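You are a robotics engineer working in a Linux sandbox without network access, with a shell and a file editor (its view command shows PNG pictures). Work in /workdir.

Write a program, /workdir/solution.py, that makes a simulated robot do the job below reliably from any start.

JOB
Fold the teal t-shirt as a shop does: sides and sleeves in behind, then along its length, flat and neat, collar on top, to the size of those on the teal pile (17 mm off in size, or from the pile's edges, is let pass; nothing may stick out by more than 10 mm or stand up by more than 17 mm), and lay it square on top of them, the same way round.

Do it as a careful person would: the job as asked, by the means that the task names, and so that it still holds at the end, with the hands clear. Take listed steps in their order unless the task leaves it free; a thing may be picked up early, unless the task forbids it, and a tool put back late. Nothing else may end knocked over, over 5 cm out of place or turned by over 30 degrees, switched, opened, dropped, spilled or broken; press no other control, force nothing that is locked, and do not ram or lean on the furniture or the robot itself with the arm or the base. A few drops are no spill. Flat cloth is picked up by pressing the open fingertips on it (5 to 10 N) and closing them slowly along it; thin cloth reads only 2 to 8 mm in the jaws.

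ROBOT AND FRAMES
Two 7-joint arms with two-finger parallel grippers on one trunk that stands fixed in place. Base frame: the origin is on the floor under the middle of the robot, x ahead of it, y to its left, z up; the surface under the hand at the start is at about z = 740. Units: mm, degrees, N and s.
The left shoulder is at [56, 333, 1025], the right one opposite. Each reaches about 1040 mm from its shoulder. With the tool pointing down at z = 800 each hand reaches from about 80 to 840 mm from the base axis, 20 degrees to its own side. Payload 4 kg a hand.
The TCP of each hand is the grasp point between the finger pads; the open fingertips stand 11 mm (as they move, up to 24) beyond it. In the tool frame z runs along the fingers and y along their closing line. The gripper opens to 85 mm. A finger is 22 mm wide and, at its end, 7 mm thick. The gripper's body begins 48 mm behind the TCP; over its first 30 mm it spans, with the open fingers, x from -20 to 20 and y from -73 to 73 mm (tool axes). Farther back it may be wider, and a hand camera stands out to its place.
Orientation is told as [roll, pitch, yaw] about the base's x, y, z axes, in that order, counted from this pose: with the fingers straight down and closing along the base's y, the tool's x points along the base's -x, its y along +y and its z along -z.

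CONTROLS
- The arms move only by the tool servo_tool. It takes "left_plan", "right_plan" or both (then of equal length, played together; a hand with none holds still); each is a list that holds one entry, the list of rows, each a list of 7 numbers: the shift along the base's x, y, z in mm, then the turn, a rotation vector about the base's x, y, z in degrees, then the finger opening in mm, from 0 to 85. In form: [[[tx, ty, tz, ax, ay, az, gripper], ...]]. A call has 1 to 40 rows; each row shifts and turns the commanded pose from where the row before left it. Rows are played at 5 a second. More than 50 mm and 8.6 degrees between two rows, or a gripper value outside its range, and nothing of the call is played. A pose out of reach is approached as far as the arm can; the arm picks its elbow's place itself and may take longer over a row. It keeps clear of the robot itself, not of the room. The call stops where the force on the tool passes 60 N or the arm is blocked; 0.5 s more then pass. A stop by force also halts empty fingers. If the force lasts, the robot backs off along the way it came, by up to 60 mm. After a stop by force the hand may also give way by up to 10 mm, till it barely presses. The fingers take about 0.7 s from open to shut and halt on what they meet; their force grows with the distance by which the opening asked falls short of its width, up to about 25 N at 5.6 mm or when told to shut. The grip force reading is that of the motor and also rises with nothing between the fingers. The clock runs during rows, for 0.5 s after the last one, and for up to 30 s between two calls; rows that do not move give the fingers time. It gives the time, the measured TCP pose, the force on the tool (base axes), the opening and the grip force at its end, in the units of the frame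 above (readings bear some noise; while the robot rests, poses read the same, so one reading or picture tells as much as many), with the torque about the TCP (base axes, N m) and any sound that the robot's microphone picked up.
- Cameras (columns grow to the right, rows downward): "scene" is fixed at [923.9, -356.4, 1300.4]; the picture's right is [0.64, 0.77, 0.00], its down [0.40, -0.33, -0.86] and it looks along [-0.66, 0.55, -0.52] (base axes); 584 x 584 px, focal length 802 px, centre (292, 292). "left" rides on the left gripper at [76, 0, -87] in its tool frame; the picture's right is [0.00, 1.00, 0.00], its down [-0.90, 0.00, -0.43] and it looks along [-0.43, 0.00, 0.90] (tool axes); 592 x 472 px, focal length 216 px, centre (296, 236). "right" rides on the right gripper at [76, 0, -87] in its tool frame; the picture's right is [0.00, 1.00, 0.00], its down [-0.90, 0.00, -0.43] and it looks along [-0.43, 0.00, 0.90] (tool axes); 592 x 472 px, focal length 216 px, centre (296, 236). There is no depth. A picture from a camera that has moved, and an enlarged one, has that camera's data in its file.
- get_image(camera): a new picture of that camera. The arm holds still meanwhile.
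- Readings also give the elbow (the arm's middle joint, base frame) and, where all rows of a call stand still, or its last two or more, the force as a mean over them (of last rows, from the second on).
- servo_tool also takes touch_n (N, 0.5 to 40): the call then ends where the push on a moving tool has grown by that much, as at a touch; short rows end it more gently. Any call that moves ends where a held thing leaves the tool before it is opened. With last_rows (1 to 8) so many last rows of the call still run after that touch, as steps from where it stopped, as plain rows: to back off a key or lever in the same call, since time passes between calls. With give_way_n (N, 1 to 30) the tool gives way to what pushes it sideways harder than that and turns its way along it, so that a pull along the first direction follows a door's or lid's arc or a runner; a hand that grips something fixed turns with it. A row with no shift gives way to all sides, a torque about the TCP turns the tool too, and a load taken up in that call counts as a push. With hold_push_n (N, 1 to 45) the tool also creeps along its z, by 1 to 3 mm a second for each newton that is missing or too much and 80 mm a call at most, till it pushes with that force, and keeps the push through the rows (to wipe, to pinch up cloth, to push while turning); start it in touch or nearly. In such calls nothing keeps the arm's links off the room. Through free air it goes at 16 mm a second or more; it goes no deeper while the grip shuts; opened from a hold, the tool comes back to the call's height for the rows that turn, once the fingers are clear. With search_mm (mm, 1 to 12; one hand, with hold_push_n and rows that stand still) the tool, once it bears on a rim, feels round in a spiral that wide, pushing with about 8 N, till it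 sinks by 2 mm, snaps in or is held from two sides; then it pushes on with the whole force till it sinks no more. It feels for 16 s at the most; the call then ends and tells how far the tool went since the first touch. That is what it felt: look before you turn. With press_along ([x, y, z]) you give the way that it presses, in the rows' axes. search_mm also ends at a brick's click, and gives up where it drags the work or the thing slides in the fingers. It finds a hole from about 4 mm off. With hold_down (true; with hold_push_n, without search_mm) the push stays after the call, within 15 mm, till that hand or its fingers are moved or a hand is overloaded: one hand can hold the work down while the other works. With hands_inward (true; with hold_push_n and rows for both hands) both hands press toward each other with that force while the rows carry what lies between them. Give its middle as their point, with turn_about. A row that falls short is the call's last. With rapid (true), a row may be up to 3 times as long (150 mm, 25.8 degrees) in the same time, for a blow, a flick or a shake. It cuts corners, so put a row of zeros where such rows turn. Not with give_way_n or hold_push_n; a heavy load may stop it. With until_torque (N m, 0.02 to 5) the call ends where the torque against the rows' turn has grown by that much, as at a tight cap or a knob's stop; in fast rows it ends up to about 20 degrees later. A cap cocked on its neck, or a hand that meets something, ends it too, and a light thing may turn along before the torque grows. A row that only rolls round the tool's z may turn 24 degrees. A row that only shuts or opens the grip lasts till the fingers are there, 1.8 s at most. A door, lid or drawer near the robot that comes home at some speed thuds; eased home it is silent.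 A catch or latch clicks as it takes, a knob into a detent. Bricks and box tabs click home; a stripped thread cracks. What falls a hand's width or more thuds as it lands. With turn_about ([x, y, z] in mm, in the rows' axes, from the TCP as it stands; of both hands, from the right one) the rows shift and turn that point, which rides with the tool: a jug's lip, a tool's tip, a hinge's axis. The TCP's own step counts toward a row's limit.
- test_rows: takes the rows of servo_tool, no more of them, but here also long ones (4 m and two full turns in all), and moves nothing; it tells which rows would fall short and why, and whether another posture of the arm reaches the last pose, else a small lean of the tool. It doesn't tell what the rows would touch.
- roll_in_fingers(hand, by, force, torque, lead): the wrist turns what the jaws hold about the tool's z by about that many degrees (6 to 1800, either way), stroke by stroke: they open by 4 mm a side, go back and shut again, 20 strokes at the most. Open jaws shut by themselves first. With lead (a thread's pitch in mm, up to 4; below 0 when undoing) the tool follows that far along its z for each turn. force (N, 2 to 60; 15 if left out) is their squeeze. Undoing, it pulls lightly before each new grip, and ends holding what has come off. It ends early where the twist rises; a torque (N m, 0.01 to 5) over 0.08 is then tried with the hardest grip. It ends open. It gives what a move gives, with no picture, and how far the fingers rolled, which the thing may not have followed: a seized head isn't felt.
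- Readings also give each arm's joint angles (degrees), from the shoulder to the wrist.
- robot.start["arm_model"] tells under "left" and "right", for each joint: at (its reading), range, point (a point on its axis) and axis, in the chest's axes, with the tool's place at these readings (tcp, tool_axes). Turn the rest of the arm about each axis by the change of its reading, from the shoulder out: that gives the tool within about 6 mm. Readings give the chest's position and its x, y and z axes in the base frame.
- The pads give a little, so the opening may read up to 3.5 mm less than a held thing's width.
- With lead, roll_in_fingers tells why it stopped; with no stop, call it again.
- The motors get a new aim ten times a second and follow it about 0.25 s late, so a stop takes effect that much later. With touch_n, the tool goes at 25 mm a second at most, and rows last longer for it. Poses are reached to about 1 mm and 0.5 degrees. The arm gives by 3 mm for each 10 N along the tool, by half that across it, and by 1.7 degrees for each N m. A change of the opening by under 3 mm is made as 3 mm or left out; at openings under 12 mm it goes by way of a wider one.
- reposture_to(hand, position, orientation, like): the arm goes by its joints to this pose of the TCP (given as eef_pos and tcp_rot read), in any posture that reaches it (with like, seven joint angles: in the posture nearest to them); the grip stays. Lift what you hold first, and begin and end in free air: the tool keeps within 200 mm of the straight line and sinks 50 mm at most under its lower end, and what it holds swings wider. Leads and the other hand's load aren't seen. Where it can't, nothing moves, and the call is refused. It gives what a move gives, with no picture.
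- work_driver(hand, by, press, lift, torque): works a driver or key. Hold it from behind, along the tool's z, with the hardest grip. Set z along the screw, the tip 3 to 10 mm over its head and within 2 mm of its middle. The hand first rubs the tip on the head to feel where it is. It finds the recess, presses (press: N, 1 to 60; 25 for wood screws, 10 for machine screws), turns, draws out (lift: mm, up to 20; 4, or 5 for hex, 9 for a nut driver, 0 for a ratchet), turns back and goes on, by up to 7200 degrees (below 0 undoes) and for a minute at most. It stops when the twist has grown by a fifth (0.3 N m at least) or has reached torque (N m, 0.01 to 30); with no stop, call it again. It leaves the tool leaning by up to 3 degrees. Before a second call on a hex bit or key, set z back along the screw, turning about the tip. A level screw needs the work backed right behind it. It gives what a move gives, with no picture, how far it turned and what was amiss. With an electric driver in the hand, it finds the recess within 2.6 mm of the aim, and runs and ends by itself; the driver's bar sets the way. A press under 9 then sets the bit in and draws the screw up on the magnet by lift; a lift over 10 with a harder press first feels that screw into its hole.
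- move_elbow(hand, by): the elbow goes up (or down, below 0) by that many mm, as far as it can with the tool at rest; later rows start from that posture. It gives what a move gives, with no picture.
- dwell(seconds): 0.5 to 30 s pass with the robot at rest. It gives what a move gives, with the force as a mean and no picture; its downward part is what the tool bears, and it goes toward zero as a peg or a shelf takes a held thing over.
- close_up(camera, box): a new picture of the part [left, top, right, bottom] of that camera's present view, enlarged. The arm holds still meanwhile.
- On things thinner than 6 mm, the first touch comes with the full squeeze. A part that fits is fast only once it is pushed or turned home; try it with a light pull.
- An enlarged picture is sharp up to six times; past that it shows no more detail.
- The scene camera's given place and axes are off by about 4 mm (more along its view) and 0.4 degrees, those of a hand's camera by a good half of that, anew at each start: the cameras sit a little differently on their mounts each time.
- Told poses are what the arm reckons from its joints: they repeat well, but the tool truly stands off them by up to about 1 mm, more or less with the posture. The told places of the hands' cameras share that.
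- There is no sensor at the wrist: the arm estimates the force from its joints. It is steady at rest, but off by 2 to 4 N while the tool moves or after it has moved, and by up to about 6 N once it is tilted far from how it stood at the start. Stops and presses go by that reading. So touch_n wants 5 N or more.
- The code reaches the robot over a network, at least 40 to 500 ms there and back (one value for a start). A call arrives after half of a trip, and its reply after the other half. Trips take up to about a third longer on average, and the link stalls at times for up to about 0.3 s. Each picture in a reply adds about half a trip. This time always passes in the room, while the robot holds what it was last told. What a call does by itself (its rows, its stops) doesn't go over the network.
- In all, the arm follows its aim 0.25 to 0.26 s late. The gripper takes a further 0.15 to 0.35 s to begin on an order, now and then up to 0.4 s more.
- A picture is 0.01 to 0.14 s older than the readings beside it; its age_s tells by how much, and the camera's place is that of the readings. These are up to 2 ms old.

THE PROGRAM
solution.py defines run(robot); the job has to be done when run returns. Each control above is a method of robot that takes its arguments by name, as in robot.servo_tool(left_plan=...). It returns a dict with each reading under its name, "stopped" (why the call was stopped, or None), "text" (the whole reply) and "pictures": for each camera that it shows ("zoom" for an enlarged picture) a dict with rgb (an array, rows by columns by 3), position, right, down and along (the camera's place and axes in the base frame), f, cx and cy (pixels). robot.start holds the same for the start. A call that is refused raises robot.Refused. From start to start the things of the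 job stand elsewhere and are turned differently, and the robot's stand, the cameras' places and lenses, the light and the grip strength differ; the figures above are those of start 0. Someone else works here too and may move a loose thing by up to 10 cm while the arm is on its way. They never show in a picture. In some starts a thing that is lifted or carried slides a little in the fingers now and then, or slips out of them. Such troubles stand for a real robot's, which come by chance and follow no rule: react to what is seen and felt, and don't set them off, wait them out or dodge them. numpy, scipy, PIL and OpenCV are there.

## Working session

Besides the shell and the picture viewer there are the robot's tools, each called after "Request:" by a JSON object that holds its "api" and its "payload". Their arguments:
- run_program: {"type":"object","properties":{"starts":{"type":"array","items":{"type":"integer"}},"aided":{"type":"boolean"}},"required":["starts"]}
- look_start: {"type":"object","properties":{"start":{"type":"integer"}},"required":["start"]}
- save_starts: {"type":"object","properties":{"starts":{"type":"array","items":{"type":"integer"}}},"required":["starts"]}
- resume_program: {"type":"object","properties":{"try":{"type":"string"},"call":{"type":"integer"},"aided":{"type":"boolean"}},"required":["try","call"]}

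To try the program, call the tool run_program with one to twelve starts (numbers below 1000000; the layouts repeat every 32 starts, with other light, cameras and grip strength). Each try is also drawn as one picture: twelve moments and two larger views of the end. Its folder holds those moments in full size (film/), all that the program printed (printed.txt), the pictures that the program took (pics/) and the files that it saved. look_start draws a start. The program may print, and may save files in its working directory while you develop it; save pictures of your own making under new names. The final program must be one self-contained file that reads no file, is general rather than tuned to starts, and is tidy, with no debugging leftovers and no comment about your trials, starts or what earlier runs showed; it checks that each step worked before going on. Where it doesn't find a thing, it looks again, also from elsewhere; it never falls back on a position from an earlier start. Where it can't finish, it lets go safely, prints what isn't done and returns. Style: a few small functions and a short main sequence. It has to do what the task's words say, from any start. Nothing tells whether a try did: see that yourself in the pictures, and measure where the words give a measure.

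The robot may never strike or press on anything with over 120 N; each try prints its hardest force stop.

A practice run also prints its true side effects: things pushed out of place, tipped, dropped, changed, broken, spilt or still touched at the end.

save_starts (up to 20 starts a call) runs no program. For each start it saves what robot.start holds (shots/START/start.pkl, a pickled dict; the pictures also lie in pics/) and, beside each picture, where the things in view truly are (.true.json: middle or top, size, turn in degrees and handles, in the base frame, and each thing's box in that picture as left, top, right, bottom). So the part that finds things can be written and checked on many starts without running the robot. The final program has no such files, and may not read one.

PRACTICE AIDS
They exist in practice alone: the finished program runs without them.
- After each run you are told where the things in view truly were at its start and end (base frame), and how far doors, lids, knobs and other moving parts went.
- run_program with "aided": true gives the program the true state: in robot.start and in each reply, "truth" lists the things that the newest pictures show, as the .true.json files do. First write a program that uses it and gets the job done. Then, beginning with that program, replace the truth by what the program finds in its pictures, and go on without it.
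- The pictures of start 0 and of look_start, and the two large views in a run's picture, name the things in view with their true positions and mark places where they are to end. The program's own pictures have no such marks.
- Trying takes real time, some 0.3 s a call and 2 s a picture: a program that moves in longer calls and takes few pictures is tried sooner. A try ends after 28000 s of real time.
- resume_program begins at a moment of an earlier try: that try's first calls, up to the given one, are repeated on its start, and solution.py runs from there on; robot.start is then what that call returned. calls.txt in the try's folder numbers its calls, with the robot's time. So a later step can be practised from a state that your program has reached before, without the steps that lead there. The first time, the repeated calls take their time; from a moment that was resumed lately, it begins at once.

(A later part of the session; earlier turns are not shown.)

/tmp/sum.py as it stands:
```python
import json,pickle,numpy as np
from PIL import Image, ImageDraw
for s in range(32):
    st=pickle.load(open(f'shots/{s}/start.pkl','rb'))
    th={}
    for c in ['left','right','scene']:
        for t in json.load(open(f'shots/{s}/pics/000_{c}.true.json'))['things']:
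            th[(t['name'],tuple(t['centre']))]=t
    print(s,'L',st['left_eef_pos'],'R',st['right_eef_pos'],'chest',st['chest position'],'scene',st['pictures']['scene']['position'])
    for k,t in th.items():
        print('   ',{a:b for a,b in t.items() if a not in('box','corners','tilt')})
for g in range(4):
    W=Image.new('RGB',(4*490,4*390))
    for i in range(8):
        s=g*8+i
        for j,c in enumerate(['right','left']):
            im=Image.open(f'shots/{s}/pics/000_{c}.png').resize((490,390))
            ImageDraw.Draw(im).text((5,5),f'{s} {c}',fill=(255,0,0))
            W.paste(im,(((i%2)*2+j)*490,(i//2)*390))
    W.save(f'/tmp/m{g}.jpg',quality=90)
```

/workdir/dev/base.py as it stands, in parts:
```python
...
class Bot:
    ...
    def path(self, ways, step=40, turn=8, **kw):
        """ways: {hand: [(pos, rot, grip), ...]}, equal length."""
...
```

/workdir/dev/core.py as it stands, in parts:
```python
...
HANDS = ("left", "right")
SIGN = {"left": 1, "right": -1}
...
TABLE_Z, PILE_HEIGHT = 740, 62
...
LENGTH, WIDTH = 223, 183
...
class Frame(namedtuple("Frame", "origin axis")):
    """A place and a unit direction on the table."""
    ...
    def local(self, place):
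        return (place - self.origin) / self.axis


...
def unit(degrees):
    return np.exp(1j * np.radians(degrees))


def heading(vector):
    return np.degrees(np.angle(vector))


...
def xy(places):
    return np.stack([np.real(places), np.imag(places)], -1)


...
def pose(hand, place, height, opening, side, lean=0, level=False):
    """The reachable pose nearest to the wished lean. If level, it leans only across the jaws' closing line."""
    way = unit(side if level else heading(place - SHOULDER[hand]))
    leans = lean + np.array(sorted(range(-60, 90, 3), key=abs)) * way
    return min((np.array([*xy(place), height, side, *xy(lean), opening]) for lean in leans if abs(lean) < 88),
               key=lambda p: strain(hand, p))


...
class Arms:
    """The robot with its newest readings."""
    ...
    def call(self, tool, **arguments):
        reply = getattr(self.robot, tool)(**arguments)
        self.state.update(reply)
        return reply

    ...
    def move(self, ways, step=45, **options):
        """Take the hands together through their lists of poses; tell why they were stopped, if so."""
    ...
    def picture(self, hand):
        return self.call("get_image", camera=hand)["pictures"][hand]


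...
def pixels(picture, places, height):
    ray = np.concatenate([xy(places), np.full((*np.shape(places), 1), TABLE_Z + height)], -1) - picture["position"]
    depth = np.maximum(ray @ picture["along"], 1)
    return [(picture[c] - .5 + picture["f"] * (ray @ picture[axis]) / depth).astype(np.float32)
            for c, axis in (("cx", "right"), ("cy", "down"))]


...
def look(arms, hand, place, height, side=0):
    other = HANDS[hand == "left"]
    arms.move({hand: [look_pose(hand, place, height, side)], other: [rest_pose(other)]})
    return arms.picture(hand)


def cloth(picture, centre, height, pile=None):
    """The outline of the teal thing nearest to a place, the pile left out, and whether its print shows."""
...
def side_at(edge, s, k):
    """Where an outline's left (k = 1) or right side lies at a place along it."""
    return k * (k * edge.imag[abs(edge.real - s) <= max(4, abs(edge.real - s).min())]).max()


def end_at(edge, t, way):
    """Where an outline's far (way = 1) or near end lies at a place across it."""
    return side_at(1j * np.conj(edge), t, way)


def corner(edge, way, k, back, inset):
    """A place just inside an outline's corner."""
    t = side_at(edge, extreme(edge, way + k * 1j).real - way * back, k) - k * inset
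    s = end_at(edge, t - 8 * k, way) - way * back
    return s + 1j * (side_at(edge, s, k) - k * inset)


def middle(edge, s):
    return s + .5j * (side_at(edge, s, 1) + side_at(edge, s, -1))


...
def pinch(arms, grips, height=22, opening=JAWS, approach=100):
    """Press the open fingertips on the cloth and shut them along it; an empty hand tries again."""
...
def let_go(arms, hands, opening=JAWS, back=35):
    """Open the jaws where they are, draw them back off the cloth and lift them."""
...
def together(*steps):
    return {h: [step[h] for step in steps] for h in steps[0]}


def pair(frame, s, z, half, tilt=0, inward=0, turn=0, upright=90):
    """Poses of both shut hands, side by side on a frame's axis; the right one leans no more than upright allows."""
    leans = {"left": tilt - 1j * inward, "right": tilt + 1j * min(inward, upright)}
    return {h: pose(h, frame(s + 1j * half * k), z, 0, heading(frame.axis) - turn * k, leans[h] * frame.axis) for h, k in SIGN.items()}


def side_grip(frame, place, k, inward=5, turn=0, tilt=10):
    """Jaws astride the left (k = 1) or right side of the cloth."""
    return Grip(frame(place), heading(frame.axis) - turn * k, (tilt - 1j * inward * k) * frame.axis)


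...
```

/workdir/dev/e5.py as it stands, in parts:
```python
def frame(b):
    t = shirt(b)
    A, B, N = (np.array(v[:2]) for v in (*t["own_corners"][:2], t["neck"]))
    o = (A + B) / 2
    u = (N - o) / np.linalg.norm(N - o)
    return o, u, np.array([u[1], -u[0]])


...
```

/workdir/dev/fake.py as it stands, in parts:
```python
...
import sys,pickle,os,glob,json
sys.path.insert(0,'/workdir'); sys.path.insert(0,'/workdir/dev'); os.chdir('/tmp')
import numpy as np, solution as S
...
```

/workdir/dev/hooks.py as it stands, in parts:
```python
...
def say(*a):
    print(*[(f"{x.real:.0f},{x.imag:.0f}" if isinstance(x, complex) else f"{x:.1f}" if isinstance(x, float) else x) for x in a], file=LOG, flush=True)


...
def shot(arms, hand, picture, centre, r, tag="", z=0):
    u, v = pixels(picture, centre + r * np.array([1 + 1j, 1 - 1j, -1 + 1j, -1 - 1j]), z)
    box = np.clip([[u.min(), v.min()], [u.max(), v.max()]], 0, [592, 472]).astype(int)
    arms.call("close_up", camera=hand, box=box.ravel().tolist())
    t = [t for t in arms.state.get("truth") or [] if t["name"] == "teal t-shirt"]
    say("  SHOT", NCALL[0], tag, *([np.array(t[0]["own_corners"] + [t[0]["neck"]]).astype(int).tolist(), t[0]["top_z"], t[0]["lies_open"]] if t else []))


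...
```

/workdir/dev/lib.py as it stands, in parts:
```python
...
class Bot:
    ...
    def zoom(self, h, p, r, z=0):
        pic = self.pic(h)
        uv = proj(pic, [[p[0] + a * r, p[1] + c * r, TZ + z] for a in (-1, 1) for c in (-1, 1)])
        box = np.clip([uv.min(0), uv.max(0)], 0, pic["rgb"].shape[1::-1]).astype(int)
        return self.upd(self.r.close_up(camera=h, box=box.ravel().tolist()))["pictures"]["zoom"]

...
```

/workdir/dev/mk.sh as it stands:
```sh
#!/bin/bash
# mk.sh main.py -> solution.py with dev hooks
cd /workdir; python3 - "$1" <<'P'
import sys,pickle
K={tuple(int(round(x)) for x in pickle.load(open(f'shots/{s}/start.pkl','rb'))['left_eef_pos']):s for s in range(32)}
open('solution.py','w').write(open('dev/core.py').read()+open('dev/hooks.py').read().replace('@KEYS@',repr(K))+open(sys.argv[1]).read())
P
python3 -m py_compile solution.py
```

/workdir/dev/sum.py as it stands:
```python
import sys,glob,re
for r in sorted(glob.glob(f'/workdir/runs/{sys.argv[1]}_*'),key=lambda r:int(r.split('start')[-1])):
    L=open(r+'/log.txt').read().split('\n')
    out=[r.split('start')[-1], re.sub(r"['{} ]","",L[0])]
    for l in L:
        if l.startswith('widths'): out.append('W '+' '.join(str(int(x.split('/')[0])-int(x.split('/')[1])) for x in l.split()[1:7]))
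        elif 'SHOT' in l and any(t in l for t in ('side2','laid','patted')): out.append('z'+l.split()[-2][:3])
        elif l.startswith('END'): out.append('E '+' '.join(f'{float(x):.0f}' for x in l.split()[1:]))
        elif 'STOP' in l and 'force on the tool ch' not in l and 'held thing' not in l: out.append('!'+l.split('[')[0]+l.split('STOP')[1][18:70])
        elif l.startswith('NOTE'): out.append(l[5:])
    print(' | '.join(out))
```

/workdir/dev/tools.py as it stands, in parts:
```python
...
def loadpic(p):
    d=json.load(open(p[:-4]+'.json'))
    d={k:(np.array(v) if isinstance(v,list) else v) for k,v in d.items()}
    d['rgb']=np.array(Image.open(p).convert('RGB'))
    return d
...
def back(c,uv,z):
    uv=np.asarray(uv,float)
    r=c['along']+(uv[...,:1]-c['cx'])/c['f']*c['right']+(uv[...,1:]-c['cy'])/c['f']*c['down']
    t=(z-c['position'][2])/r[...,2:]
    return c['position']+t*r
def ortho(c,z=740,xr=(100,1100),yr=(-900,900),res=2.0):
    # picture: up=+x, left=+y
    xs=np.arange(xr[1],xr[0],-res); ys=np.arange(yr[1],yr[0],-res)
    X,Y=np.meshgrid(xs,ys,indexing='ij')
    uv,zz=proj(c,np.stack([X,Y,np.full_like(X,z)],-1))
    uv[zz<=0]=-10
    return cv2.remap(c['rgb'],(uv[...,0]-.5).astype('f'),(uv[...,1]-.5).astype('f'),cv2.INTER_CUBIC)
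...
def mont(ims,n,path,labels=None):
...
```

```bash
cd /workdir && python3 dev/sum.py 018; W=6 R=150 Z=812 python3 dev/w.py 018 240 -1: ; cat dev/tools.py; cat runs/018_start2/calls.txt | head -5; cat runs/018_start2/log.txt | sed -n 50,200p | cut -c1-170
```

```text
2 | d:12,lean:10,yaw:25,cuff:10,cs:115,back:0 | z785 | W 176 170 160 159 165 174 | z847 | E -112 108 -114 103 | z841 | E -115 110 -117 99
4 | d:18,lean:10,yaw:25,cuff:25,cs:115,back:0 | z785 | W 170 169 167 173 176 173 | z841 | E -107 110 -117 110 | z837 | E -110 108 -121 103
9 | d:24,lean:10,yaw:25,cuff:10,cs:140,back:0 | z776 | W 177 174 165 165 173 173 | z842 | E -112 118 -115 108 | z835 | E -112 118 -118 110
13 | d:12,lean:20,yaw:25,cuff:25,cs:140,back:0 | z780 | W 186 184 174 177 182 180 | z844 | E -105 107 -110 116 | z838 | E -104 110 -104 119
15 | d:18,lean:20,yaw:25,cuff:10,cs:115,back:25 | z779 | W 178 171 165 159 162 163 | z849 | E -105 111 -140 99 | z850 | E -105 111 -134 96
16 | d:24,lean:20,yaw:25,cuff:25,cs:115,back:25 | z784 | W 181 178 174 175 180 176 | z850 | E -103 116 -123 104 | z850 | E -101 110 -128 96
19 | d:12,lean:10,yaw:-10,cuff:10,cs:140,back:25 | z778 | W 165 162 164 172 180 179 | z842 | E -110 110 -111 124 | z831 | E -113 106 -99 118
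22 | d:18,lean:10,yaw:-10,cuff:25,cs:140,back:25 | z781 | W 177 170 165 173 177 174 | z844 | E -105 116 -110 118 | z840 | E -105 119 -108 114
24 | d:24,lean:10,yaw:-10,cuff:10,cs:115,back:0 | z788 | W 164 169 167 167 175 176
25 | d:12,lean:20,yaw:-10,cuff:25,cs:115,back:0 | z775 | W 177 179 177 184 185 184 | z844 | E -105 108 -112 118 | z837 | E -105 113 -114 116
26 | d:18,lean:20,yaw:-10,cuff:10,cs:140,back:0 | z778 | W 181 178 175 179 184 187 | z846 | E -104 113 -128 101 | z845 | E -104 111 -131 100
28 | d:24,lean:20,yaw:-10,cuff:25,cs:140,back:0 | z779 | W 174 173 166 168 173 174 | z845 | E -104 108 -114 103 | z837 | E -109 109 -117 102
import json,pickle,numpy as np,cv2,glob,os
from PIL import Image
def loadpic(p):
    d=json.load(open(p[:-4]+'.json'))
    d={k:(np.array(v) if isinstance(v,list) else v) for k,v in d.items()}
    d['rgb']=np.array(Image.open(p).convert('RGB'))
    return d
def proj(c,P):
    d=np.asarray(P,float)-c['position']
    z=d@c['along']
    return np.stack([c['cx']+c['f']*(d@c['right'])/z,c['cy']+c['f']*(d@c['down'])/z],-1),z
def back(c,uv,z):
    uv=np.asarray(uv,float)
    r=c['along']+(uv[...,:1]-c['cx'])/c['f']*c['right']+(uv[...,1:]-c['cy'])/c['f']*c['down']
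    t=(z-c['position'][2])/r[...,2:]
    return c['position']+t*r
def ortho(c,z=740,xr=(100,1100),yr=(-900,900),res=2.0):
    # picture: up=+x, left=+y
    xs=np.arange(xr[1],xr[0],-res); ys=np.arange(yr[1],yr[0],-res)
    X,Y=np.meshgrid(xs,ys,indexing='ij')
    uv,zz=proj(c,np.stack([X,Y,np.full_like(X,z)],-1))
    uv[zz<=0]=-10
    return cv2.remap(c['rgb'],(uv[...,0]-.5).astype('f'),(uv[...,1]-.5).astype('f'),cv2.INTER_CUBIC)
def grid(im,xr,yr,res,step=100):
    im=im.copy()
    for x in range(int(np.ceil(xr[0]/step))*step,int(xr[1])+1,step):
        r=int((xr[1]-x)/res); cv2.line(im,(0,r),(12,r),(255,0,0),1); cv2.putText(im,str(x),(14,r+4),0,.35,(255,0,0),1)
        for y in range(int(np.ceil(yr[0]/step))*step,int(yr[1])+1,step):
            cv2.drawMarker(im,(int((yr[1]-y)/res),r),(255,0,0),0,4,1)
    for y in range(int(np.ceil(yr[0]/step))*step,int(yr[1])+1,step):
        cv2.putText(im,str(y),(int((yr[1]-y)/res)-12,10),0,.35,(255,0,0),1)
    return im
def mont(ims,n,path,labels=None):
    h=max(i.shape[0] for i in ims); w=max(i.shape[1] for i in ims)
    R=(len(ims)+n-1)//n
    W=np.zeros((R*h,n*w,3),np.uint8)
    for k,i in enumerate(ims):
        i=np.ascontiguousarray(i)
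        if labels is not None: cv2.putText(i,str(labels[k]),(4,i.shape[0]-6),0,.5,(255,0,255),1)
        W[k//n*h:k//n*h+i.shape[0],k%n*w:k%n*w+i.shape[1]]=i
    Image.fromarray(W).save(path,quality=88)
1 9.2 s reposture_to
2 17.9 s reposture_to
3 18.0 s get_image
4 18.1 s get_image
5 20.3 s servo_tool
50[127|1216] L 492,54,431,0,t9 F1,-0,-1 g85.1/0 e274 R 401,-333,379,-0,t9 F1,1,-1 g85.1/0 e-340 
  SHOT 52 side2 face False [[768, 76, 749], [753, 21, 753], [461, 18, 762], [448, 92, 766], [350, 45, 742]] 785.0 0.5
widths 88/-88 83/-87 76/-84 74/-85 70/-95 77/-97 0.0 434.5
length 424.8 417,76 413,-72 46,77 46,-75
53[131|1223] L 760,128,32,-0,t24 F0,1,-1 g44.0/0 e352 R 756,-19,33,-0,t25 F-1,-1,0 g44.4/0 e-196 
54[134|1244] L 760,128,-1,-0,t24 F-0,1,7 g44.4/1 e347 R 757,-20,-2,-0,t25 F-2,-1,7 g45.1/1 e-193 
55[137|1288] L 762,126,-0,0,t25 F0,2,7 g2.0/24 e348 R 758,-17,-0,0,t25 F-1,-1,7 g3.3/25 e-196 
56[138|1301] L 760,127,6,0,t24 F3,1,-2 g2.0/25 e348 R 757,-19,4,0,t25 F0,0,-3 g3.3/25 e-196 
59[144|1391] L 390,127,18,-155,t31 F1,2,-0 g1.5/24 e550 R 391,-24,18,155,t31 F0,1,2 g3.3/24 e-383 
62[146|1422] L 389,127,22,-165,t18 F0,1,-1 g49.9/0 e479 R 390,-24,23,165,t18 F0,0,-0 g50.4/0 e-305 
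63[148|1460] L 389,127,0,-165,t18 F2,0,7 g50.4/2 e478 R 390,-24,0,165,t18 F1,1,2 g50.4/1 e-300 
64[155|1596] L 389,123,3,-165,t18 F3,-5,7 g5.3/25 e476 R 389,-20,3,166,t18 F1,4,6 g7.3/10 e-300 
65[156|1613] L 388,124,11,-165,t18 F2,-4,-2 g5.3/24 e477 R 388,-22,12,166,t18 F0,4,-1 g7.3/9 e-303 
68[161|1717] L 558,126,277,0,t28 F0,-6,-4 g5.5/25 e445 R 559,-19,277,0,t28 F-1,6,-2 g6.8/9 e-302 
70[164|1768] L 375,-140,278,11,t25 F2,-7,-1 g5.5/25 e278 R 405,-289,276,12,t5 F-0,9,0 g7.3/10 e-340 
71[165|1783] R 404,-289,276,12,t5 F-1,8,0 g7.3/10 e-340  right hand out of reach, approached as far as the arm can: row 1
72[169|1864] L 535,-209,73,11,t32 F1,-7,-0 g5.5/24 e121 R 565,-355,72,11,t22 F-3,7,-1 g7.3/10 e-419 
73[171|1905] L 537,-203,182,12,t31 F1,1,-1 g40.5/0 e168 R 567,-360,183,11,t22 F-0,0,-1 g40.5/0 e-386 
74[175|1911] L 400,333,379,-0,t9 F2,0,-0 g85.1/0 e327 R 427,-294,319,-0,t9 F1,-1,-1 g85.1/0 e-334 
  SHOT 76 laid [[548, -207, 813], [563, -375, 833], [497, -335, 814], [493, -240, 824], [586, -279, 804]] 847.0 0.3
END -111.5 107.6 -113.8 103.2
77[177|1915] R 395,-267,110,11,t0 F1,0,1 g60.5/0 e-321 
78[180|1967] R 395,-269,65,11,t1 F-3,-3,10 g62.0/4 e-312 
79[181|1985] R 395,-267,107,11,t0 F1,-0,-1 g59.2/0 e-321 STOP stopped in row 2 (right hand): the held thing left the tool;
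80[182|1990] R 395,-267,110,11,t0 F1,1,-2 g59.2/0 e-321 
81[183|1991] R 413,-356,109,11,t0 F0,2,0 g59.2/0 e-357 
82[185|2041] R 414,-357,68,11,t1 F-1,-1,12 g60.7/4 e-356 
83[186|2054] R 413,-355,106,11,t0 F0,-0,-1 g59.2/0 e-354 
84[188|2058] R 550,-328,110,12,t0 F-1,1,0 g59.2/0 e-345 
85[191|2125] R 552,-329,65,11,t1 F2,-2,9 g61.2/2 e-345 
86[192|2142] R 549,-328,105,11,t0 F1,1,-1 g59.2/0 e-346 
87[193|2147] R 533,-241,110,12,t0 F1,-1,0 g59.2/0 e-301 
88[196|2188] R 533,-239,66,12,t0 F-2,-1,12 g60.7/3 e-297 
89[197|2203] R 532,-240,105,12,t0 F1,0,0 g59.2/0 e-301 
90[198|2207] R 473,-298,110,11,t0 F1,1,0 g59.2/0 e-331 
91[200|2252] R 473,-297,69,11,t0 F-2,-1,12 g61.2/3 e-328 
92[201|2266] R 473,-297,104,11,t0 F-0,0,0 g59.2/0 e-330 STOP stopped in row 1 (right hand): the held thing left the tool;
93[202|2269] R 473,-297,110,11,t0 F0,0,-2 g59.2/0 e-331 
94[204|2272] L 400,333,379,-0,t9 F2,0,-1 g85.1/0 e328 R 427,-295,321,0,t9 F0,-1,-2 g85.1/0 e-334 
  SHOT 96 patted [[547, -208, 807], [570, -393, 821], [495, -337, 811], [489, -243, 821], [588, -279, 804]] 841.0 0.3
END -115.3 110.0 -117.1 99.4
```

View /tmp/o.jpg

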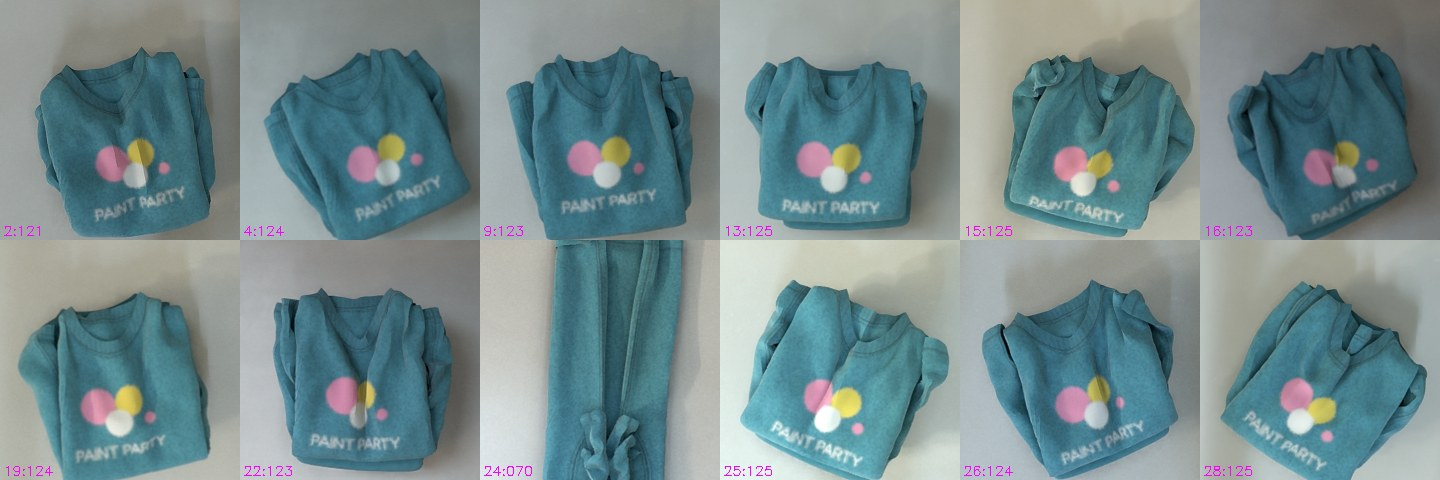

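```bash
cd /workdir && python3 - <<'P'
import sys; sys.path.insert(0,'dev')
from tools import *
ims=[]
for s in (2,19,25):
    fs=[f for f in sorted(glob.glob(f'runs/018_start{s}/pics/*zoom.png')) if json.load(open(f[:-4]+'.json'))['position'][2]>1000]
    for f in (fs[1],fs[3]):
        c=loadpic(f); h,w=c['rgb'].shape[:2]; m=back(c,[w/2,h/2],745); R=255
        im=ortho(c,745,(m[0]-R,m[0]+R),(m[1]-R,m[1]+R),R/400)[:800,:800]
        ims.append(cv2.resize((255*(im/255.)**.7).astype('uint8'),(440,440),interpolation=cv2.INTER_AREA))
mont(ims[::2]+ims[1::2],3,'/tmp/o.jpg')
P
ls runs/018_start2/pics | tr '\n' ' '
```

```text
000_left.json 000_left.png 000_right.json 000_right.png 000_scene.json 000_scene.png 005_left.json 005_left.png 006_right.json 006_right.png 008_right.json 008_right.png 011_left.json 011_left.png 027_left.json 027_left.png 028_zoom.json 028_zoom.png 042_left.json 042_left.png 044_zoom.json 044_zoom.png 055_left.json 055_left.png 056_zoom.json 056_zoom.png 067_right.json 067_right.png 069_left.json 069_left.png 070_zoom.json 070_zoom.png 076_zoom.json 076_zoom.png 077_zoom.json 077_zoom.png 080_zoom.json 080_zoom.png 081_zoom.json 081_zoom.png 087_zoom.json 087_zoom.png 088_zoom.json 088_zoom.png 090_scene.json 090_scene.png 097_right.json 097_right.png 098_zoom.json 098_zoom.png 120_right.json 120_right.png 121_zoom.json 121_zoom.png 
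```

View /tmp/o.jpg

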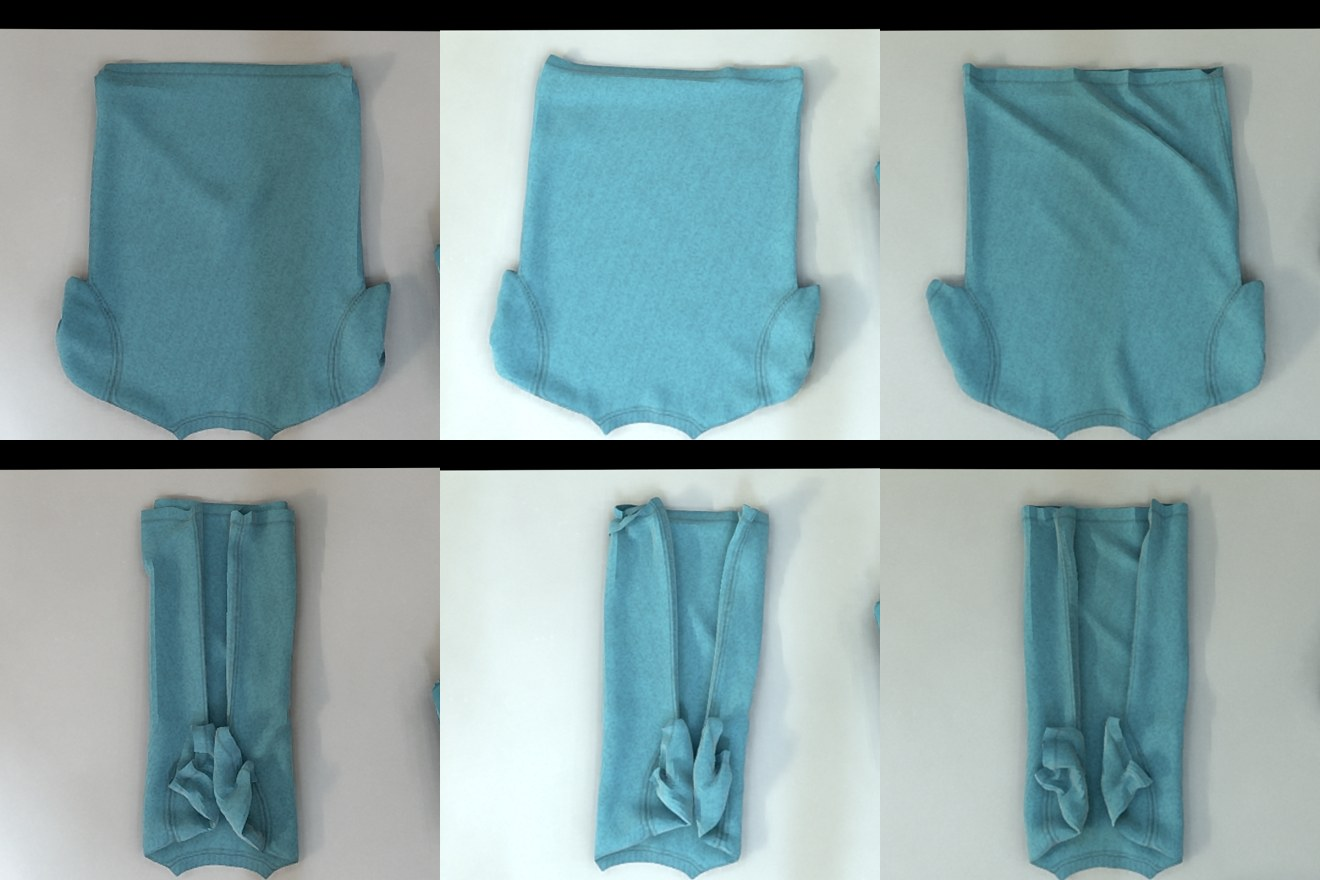

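```bash
cd /workdir && cat > dev/r2.py <<'P'


def flip(arms, grips, goals, profile, bows=None):
    ways = {h: [] for h in grips}
    for go, height, share in profile:
        for hand in grips:
            place = grips[hand].place + (goals[hand].place - grips[hand].place) * go
            _, side, lean = (a + (b - a) * share for a, b in zip(grips[hand], goals[hand]))
            ways[hand].append(pose(hand, place, height, 0, side, lean + (bows[hand] * np.sin(np.pi * share) if bows else 0)))
    arms.move(ways, step=30)


def scene(arms, centre, r=150, z=20):
    pic = SCENE[0] if SCENE else arms.picture("scene")
    SCENE[:] = [pic]
    u, v = pixels(pic, np.array([centre]), z)
    k = r * 802 / np.linalg.norm([*xy(centre), 740 + z] - pic["position"])
    arms.call("close_up", camera="scene", box=[int(np.clip(x, 0, 584)) for x in (u[0] - k, v[0] - k, u[0] + k, v[0] + k)])


SCENE = []


def begin(robot):
    arms = Arms(robot)
    pic = arms.picture("left")
    edge, _ = cloth(pic, 560 + 50j, 9)
    work = Frame(340 + 50j, 1)
    q = work.local(edge)
    a, b = middle(q, 70), middle(q, 370)
    line = Frame(work(a), work.axis * unit(heading(b - a)))
    strip = Frame(line(line.local(edge).real.min()), line.axis)
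    return arms, strip, strip.local(edge)


def top(arms, frame, s, r=170, z=15, tag=""):
    pic = look(arms, "left", frame(s), 450, 0)
    shot(arms, "left", pic, frame(s), r, tag, z)
    q = frame.local(cloth(pic, frame(s), z)[0])
    say("widths", *[f"{side_at(q, s, 1):.0f}/{side_at(q, s, -1):.0f}" for s in (45, 80, 120, 160, 200)], q.real.min(), q.real.max())
P
cat dev/r2.py > dev/t.py; cat >> dev/t.py <<'P'


def main(robot):
    arms, strip, edge = begin(robot)
    hem, depth = end_at(edge, 0, 1), 12
    back = 2 * LENGTH - hem + 11 + 14
    starts = {h: corner(edge, 1, k, 14, depth) for h, k in SIGN.items()}
    ends = {h: back + 1j * (side_at(edge, back, k) - depth * k) for h, k in SIGN.items()}
    grips = {h: side_grip(strip, starts[h], k, 14, 0, 20) for h, k in SIGN.items()}
    pinch(arms, grips, 32, 2 * depth + 20)
    scene(arms, strip(400), 130)
    goals = {h: side_grip(strip, ends[h], k, 24, 155, -20) for h, k in SIGN.items()}
    flip(arms, grips, goals, [(.02, 28, .15), (.07, 45, .45), (.17, 55, .75), (.3, 55, 1)], {h: -10j * k * strip.axis for h, k in SIGN.items()})
    scene(arms, strip(320), 150)
    flip(arms, grips, goals, [(.6, 55, 1), (.87, 55, 1), (1, 18, 1)])
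    scene(arms, strip(110), 150)
    let_go(arms, HANDS, 40, 0)
    top(arms, strip, 110)
    scene(arms, strip(110), 150)
P
dev/mk.sh dev/t.py
```

```text
(no output)
```

Request:
{"api": "resume_program", "payload": {"try": "018_start2", "call": 52, "aided": true}}

```text
start 2: the program ran to its end; ended at 154 s after 16 calls; force stops 0; side effects: none; picture: runs/019_start2/film.png
truly, at the start (base frame, mm): teal t-shirt middle [536.0, 100.0, 764.0], its own corners (two of the hem, then the upper outer ends) [[535.0, 131.0, 741.0], [519.0, 111.0, 741.0], [550.0, 48.0, 741.0], [460.0, 131.0, 747.0]], the middle of its top edge [596.0, 89.0, 750.0], 23% lying open; folded teal t-shirt middle [489.0, -298.0, 792.0], turned -80.0 degrees; folded teal t-shirt middle [495.0, -287.0, 771.0], turned -79.0 degrees; folded teal t-shirt middle [491.0, -294.0, 750.0], turned -81.0 degrees
truly, at the end (base frame, mm): teal t-shirt middle [458.0, 46.0, 756.0], its own corners (two of the hem, then the upper outer ends) [[424.0, 92.0, 765.0], [418.0, -36.0, 755.0], [433.0, 16.0, 760.0], [425.0, 92.0, 759.0]], the middle of its top edge [334.0, 44.0, 742.0], 29% lying open; folded teal t-shirt middle [489.0, -298.0, 792.0], turned -80.0 degrees; folded teal t-shirt middle [495.0, -287.0, 771.0], turned -79.0 degrees; folded teal t-shirt middle [491.0, -294.0, 750.0], turned -81.0 degrees
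```

```bash
cd /workdir && cat > dev/z.py <<'P'
# z.py <run> [size] [cols]: all zoom pictures of runs as they are
import sys; sys.path.insert(0,'/workdir/dev')
from tools import *
N=int(sys.argv[2]) if len(sys.argv)>2 else 330
sel=eval('np.s_['+sys.argv[4]+']') if len(sys.argv)>4 else np.s_[:]
ims=[]
for p in sys.argv[1].split(','):
  for r in sorted(glob.glob('/workdir/runs/'+p+('' if 'start' in p else '_*')),key=lambda r:int(r.split('start')[-1])):
    for f in sorted(glob.glob(r+'/pics/*zoom.png'))[sel]:
        im=np.array(Image.open(f).convert('RGB')); h,w=im.shape[:2]; k=N/max(h,w)
        im=cv2.resize((255*(im/255.)**.75).astype('uint8'),None,fx=k,fy=k,interpolation=cv2.INTER_AREA)
        cv2.putText(im,r.split('start')[-1]+':'+os.path.basename(f)[:3],(3,12),0,.45,(255,0,255),1); ims.append(im)
mont(ims,int(sys.argv[3]) if len(sys.argv)>3 else len(ims),'/tmp/o.jpg')
P
cut -c1-170 runs/019_start2/log.txt; python3 dev/z.py 019 400 3
```

```text
2[132|698] L 760,127,33,0,t25 F2,-0,-2 g44.0/0 e355 R 757,-21,32,0,t25 F-0,-0,-0 g44.9/0 e-197 
3[134|708] L 761,128,-1,0,t25 F-1,2,7 g44.9/1 e349 R 758,-21,-2,-0,t25 F-2,-1,7 g45.1/1 e-194 
4[137|731] L 763,125,-0,0,t25 F1,2,7 g2.0/25 e351 R 759,-19,-0,0,t25 F-1,-0,7 g3.3/25 e-194 
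5[138|738] L 761,126,6,0,t24 F2,-1,-2 g2.0/25 e352 R 758,-21,5,-0,t24 F1,0,-1 g3.3/25 e-194 
8[143|786] L 649,128,54,-155,t31 F2,-0,-1 g1.5/25 e400 R 647,-21,55,155,t30 F0,0,-0 g3.3/25 e-317 
10[146|816] L 390,126,18,-155,t31 F1,-1,0 g1.5/24 e537 R 391,-23,18,156,t31 F0,1,1 g3.3/25 e-359 
12[149|833] L 390,125,128,-155,t31 F0,0,-2 g39.6/0 e538 R 391,-23,127,156,t31 F-0,1,-0 g40.0/0 e-374 
13[154|838] L 393,52,340,0,t9 F2,1,-1 g85.1/0 e311 R 400,-334,381,-0,t9 F1,0,-1 g85.1/0 e-330 
  SHOT 15  [[424, 92, 765], [418, -36, 755], [433, 16, 760], [425, 92, 759], [334, 44, 742]] 790.0 0.3
widths 87/-88 93/-99 84/-98 81/-95 81/-87 -14.8 219.5
```

View /tmp/o.jpg

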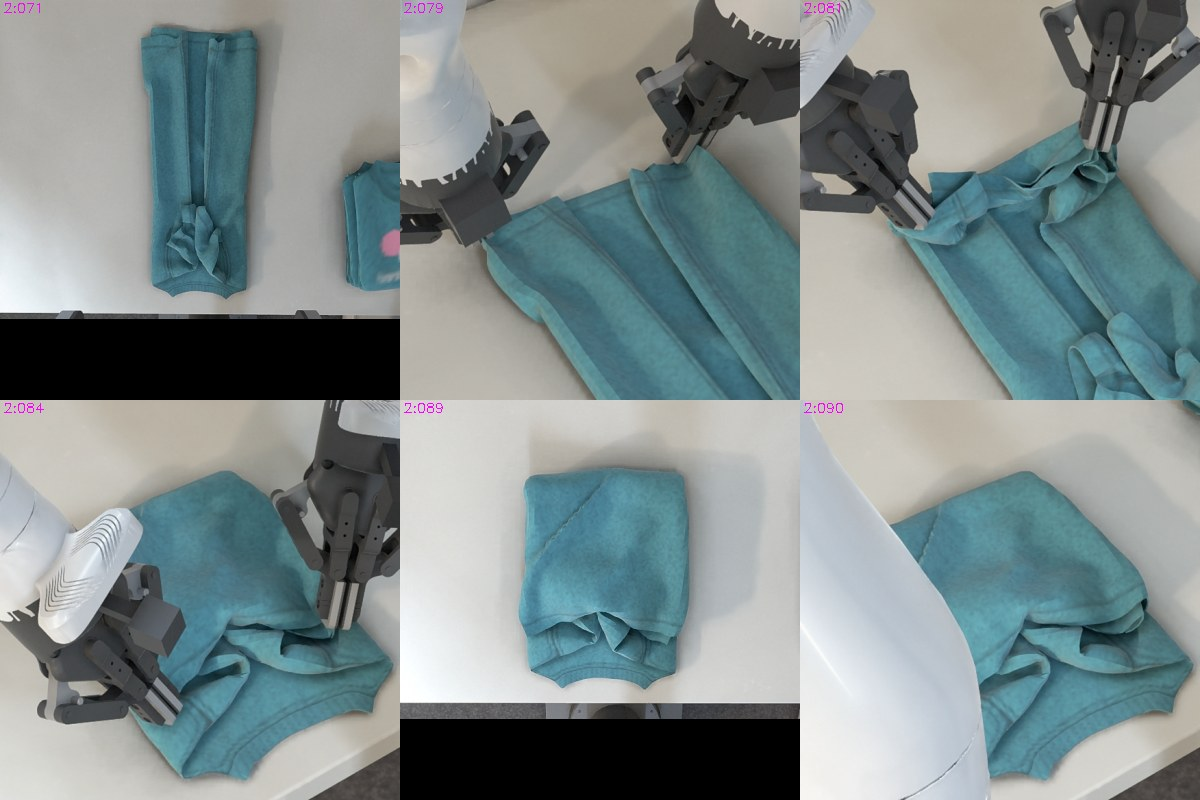

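```bash
cd /workdir && cat dev/r2.py > dev/t.py; cat >> dev/t.py <<'P'


def main(robot):
    arms, strip, edge = begin(robot)
    pile = Frame(487 - 295j, unit(11.4))
    hem, depth = end_at(edge, 0, 1), 12
    starts = {h: 38 + 1j * (side_at(edge, 38, k) - depth * k) for h, k in SIGN.items()}
    ends = {h: hem + 5 + 1j * (side_at(edge, hem - 20, k) - depth * k) for h, k in SIGN.items()}
    grips = {h: side_grip(strip, starts[h], k, 14, 155, -20) for h, k in SIGN.items()}
    pinch(arms, grips, 32, 2 * depth + 20)
    scene(arms, strip(60), 130)
    goals = {h: side_grip(strip, ends[h], k, 24, 0, 20) for h, k in SIGN.items()}
    flip(arms, grips, goals, [(.02, 28, .15), (.07, 50, .45), (.17, 65, .75), (.3, 70, 1)], {h: -10j * k * strip.axis for h, k in SIGN.items()})
    scene(arms, strip(130), 150)
    flip(arms, grips, goals, [(.6, 65, 1), (.87, 45, 1), (1, 12, 1)])
    scene(arms, strip(330), 150)
    let_go(arms, HANDS, 40, 0)
    top(arms, strip, 330)
    scene(arms, strip(330), 150)
P
dev/mk.sh dev/t.py
```

```text
(no output)
```

Request:
{"api": "resume_program", "payload": {"try": "018_start2", "call": 52, "aided": true}}

```text
start 2: the program ran to its end; ended at 158 s after 16 calls; force stops 0; side effects: none; picture: runs/020_start2/film.png
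truly, at the start (base frame, mm): teal t-shirt middle [536.0, 100.0, 764.0], its own corners (two of the hem, then the upper outer ends) [[535.0, 131.0, 741.0], [519.0, 111.0, 741.0], [550.0, 48.0, 741.0], [460.0, 131.0, 747.0]], the middle of its top edge [596.0, 89.0, 750.0], 23% lying open; folded teal t-shirt middle [489.0, -298.0, 792.0], turned -80.0 degrees; folded teal t-shirt middle [495.0, -287.0, 771.0], turned -79.0 degrees; folded teal t-shirt middle [491.0, -294.0, 750.0], turned -81.0 degrees
truly, at the end (base frame, mm): teal t-shirt middle [699.0, 46.0, 755.0], its own corners (two of the hem, then the upper outer ends) [[792.0, 76.0, 749.0], [782.0, 28.0, 751.0], [696.0, -3.0, 751.0], [694.0, 123.0, 760.0]], the middle of its top edge [805.0, 49.0, 742.0], 26% lying open; folded teal t-shirt middle [489.0, -298.0, 792.0], turned -80.0 degrees; folded teal t-shirt middle [495.0, -287.0, 771.0], turned -79.0 degrees; folded teal t-shirt middle [491.0, -294.0, 750.0], turned -81.0 degrees
```

```bash
cd /workdir; cut -c1-170 runs/020_start2/log.txt; python3 dev/z.py 020 330 5 1:
```

```text
2[133|9] L 382,125,32,-155,t25 F2,1,-0 g44.0/0 e480 R 382,-25,32,155,t24 F1,1,0 g44.4/0 e-249 
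3[136|26] L 382,125,-0,-155,t24 F0,1,8 g44.4/1 e475 R 382,-25,-1,155,t24 F-0,-0,7 g44.9/0 e-244 
4[142|91] L 382,122,1,-155,t25 F2,-2,8 g3.5/25 e475 R 383,-22,1,155,t24 F0,3,7 g6.4/8 e-244 
5[143|102] L 381,124,9,-155,t25 F2,-2,-1 g3.5/25 e477 R 381,-24,9,155,t24 F-1,2,-1 g5.9/8 e-246 
8[149|183] L 500,127,70,0,t31 F-0,-1,-2 g3.5/25 e392 R 499,-23,70,0,t31 F-1,2,-2 g4.4/25 e-276 
10[152|221] L 773,128,11,0,t31 F2,-1,-0 g3.5/25 e367 R 774,-20,12,0,t31 F-1,0,1 g4.4/25 e-186 
12[154|242] L 773,128,121,0,t31 F1,-0,-0 g40.7/0 e363 R 774,-21,122,0,t31 F0,1,-1 g40.5/0 e-188 
13[157|247] L 614,52,341,-0,t9 F3,2,-1 g85.1/0 e219 R 399,-333,379,-0,t9 F0,-1,-0 g85.1/0 e-354 
  SHOT 15  [[792, 76, 749], [782, 28, 751], [696, -3, 751], [694, 123, 760], [805, 49, 742]] 779.0 0.3
widths 8/8 8/8 8/8 8/8 8/8 255.0 472.4
```

View /tmp/o.jpg

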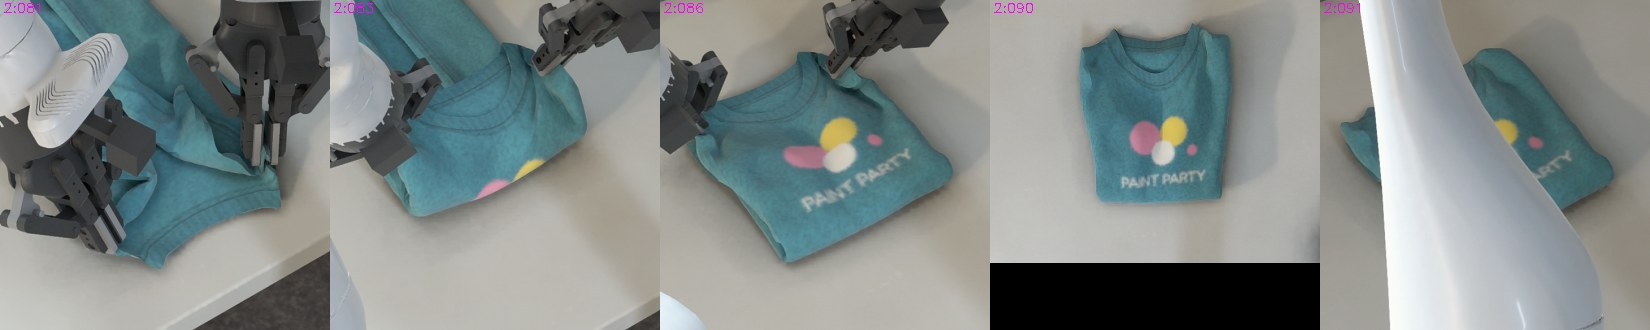

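```bash
cd /workdir && G=1 R=150 Z=758 python3 dev/w.py 020 500 -2:-1; cp /tmp/o.jpg /tmp/a.jpg; cat runs/020_start2/calls.txt | tail -20 | tr '\n' ';'
cat dev/r2.py > dev/t.py; cat >> dev/t.py <<'P'


def main(robot):
    arms = Arms(robot)
    pile = Frame(487 - 295j, unit(11.4))
    packet = Frame(770 + 53j, 1)
    half = 76
    pinch(arms, {h: side_grip(packet, 1j * half * k, k, 10, 0, 20) for h, k in SIGN.items()}, 30, 48)
    scene(arms, packet(-60), 150)
    H = PILE_HEIGHT
    arms.move(together(*(pair(packet, s, z, half, tilt, 20, 0) for s, z, tilt in ((-15, 60, 20), (-70, 150, 15), (-160, 215, 10), (-200, H + 225, 5)))), step=30)
    scene(arms, packet(-200), 170, 170)
    arms.move(together(pair(Frame(pile(0) + 100j, pile.axis), -100, H + 225, half, 0, 20, 0, 10)), step=35)
    end = 108 - 42
    lay = ((-125, 225, 0), (-125, 180, 0), (-85, 130, 5), (end - 30, 28, 18), (end, 10, 20))
    arms.move(together(*(pair(pile, s, H + z, half, tilt, 20, 0, 10) for s, z, tilt in lay)), step=25)
    scene(arms, pile(0), 150, 70)
    let_go(arms, HANDS, 40, 0)
    pic = look(arms, "right", pile.origin, 430, 0)
    shot(arms, "right", pic, pile.origin, 170, "end", 70)
    q = pile.local(cloth(pic, pile.origin, 72)[0])
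    say("END", q.real.min(), q.real.max(), q.imag.min(), q.imag.max())
    scene(arms, pile(0), 150, 70)
P
dev/mk.sh dev/t.py
```

```text
49 123.8 s get_image;50 126.7 s servo_tool;51 126.8 s get_image;52 127.0 s close_up;53 127.2 s get_image;54 133.1 s servo_tool;55 135.7 s servo_tool;56 142.1 s servo_tool;57 143.0 s servo_tool;58 143.1 s get_image;59 143.3 s close_up;60 148.6 s servo_tool;61 148.7 s close_up;62 151.9 s servo_tool;63 152.1 s close_up;64 154.3 s servo_tool;65 157.4 s servo_tool;66 157.5 s get_image;67 157.7 s close_up;68 157.9 s close_up;
```

Request:
{"api": "resume_program", "payload": {"try": "020_start2", "call": 66, "aided": true}}

```text
start 2: the program ran to its end; ended at 186 s after 16 calls; force stops 0; side effects: none; picture: runs/021_start2/film.png
truly, at the start (base frame, mm): teal t-shirt middle [536.0, 100.0, 764.0], its own corners (two of the hem, then the upper outer ends) [[535.0, 131.0, 741.0], [519.0, 111.0, 741.0], [550.0, 48.0, 741.0], [460.0, 131.0, 747.0]], the middle of its top edge [596.0, 89.0, 750.0], 23% lying open; folded teal t-shirt middle [489.0, -298.0, 792.0], turned -80.0 degrees; folded teal t-shirt middle [495.0, -287.0, 771.0], turned -79.0 degrees; folded teal t-shirt middle [491.0, -294.0, 750.0], turned -81.0 degrees
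truly, at the end (base frame, mm): teal t-shirt middle [474.0, -328.0, 815.0], its own corners (two of the hem, then the upper outer ends) [[410.0, -421.0, 742.0], [568.0, -318.0, 806.0], [500.0, -373.0, 817.0], [420.0, -209.0, 779.0]], the middle of its top edge [592.0, -273.0, 805.0], 34% lying open; folded teal t-shirt middle [489.0, -298.0, 792.0], turned -80.0 degrees; folded teal t-shirt middle [495.0, -287.0, 771.0], turned -79.0 degrees; folded teal t-shirt middle [491.0, -294.0, 750.0], turned -81.0 degrees
```

```bash
cd /workdir; cut -c1-170 runs/021_start2/log.txt; python3 dev/z.py 021 400 3 -6:
```

```text
1[162|208] L 770,129,30,-0,t22 F2,0,-1 g48.4/0 e292 R 770,-23,31,0,t22 F1,-0,-0 g48.4/0 e-135 
2[165|230] L 771,129,-1,-0,t22 F0,2,6 g48.8/0 e288 R 769,-23,-1,0,t22 F-1,-1,6 g48.4/1 e-133 
3[167|259] L 772,123,3,-0,t23 F3,-3,7 g4.0/25 e291 R 772,-16,4,0,t23 F0,5,8 g8.8/17 e-132 
4[168|270] L 769,124,8,-0,t23 F3,-3,-0 g4.0/25 e291 R 769,-18,8,0,t22 F1,6,-1 g8.4/16 e-133 
7[172|311] L 570,128,287,-0,t21 F2,-7,-3 g4.0/25 e362 R 569,-22,285,0,t21 F1,8,-2 g8.4/16 e-219 
9[174|341] L 375,-139,289,11,t20 F5,-11,-0 g4.0/24 e244 R 404,-290,287,11,t11 F-1,11,-1 g8.4/16 e-319 
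10[179|399] L 536,-208,72,12,t28 F3,-7,-0 g4.0/25 e98 R 566,-356,72,12,t22 F-4,6,0 g7.9/16 e-343 
12[182|424] L 536,-203,179,11,t28 F2,0,-0 g40.0/0 e134 R 568,-362,184,11,t22 F-0,-0,-1 g40.0/0 e-325 
13[185|428] L 400,333,380,0,t9 F3,-0,-0 g85.1/0 e333 R 427,-294,320,0,t9 F1,-0,-1 g85.1/0 e-327 
  SHOT 15 end [[410, -421, 742], [568, -318, 806], [500, -373, 817], [420, -209, 779], [592, -273, 805]] 853.0 0.3
END -128.2 118.8 -130.5 98.3
```

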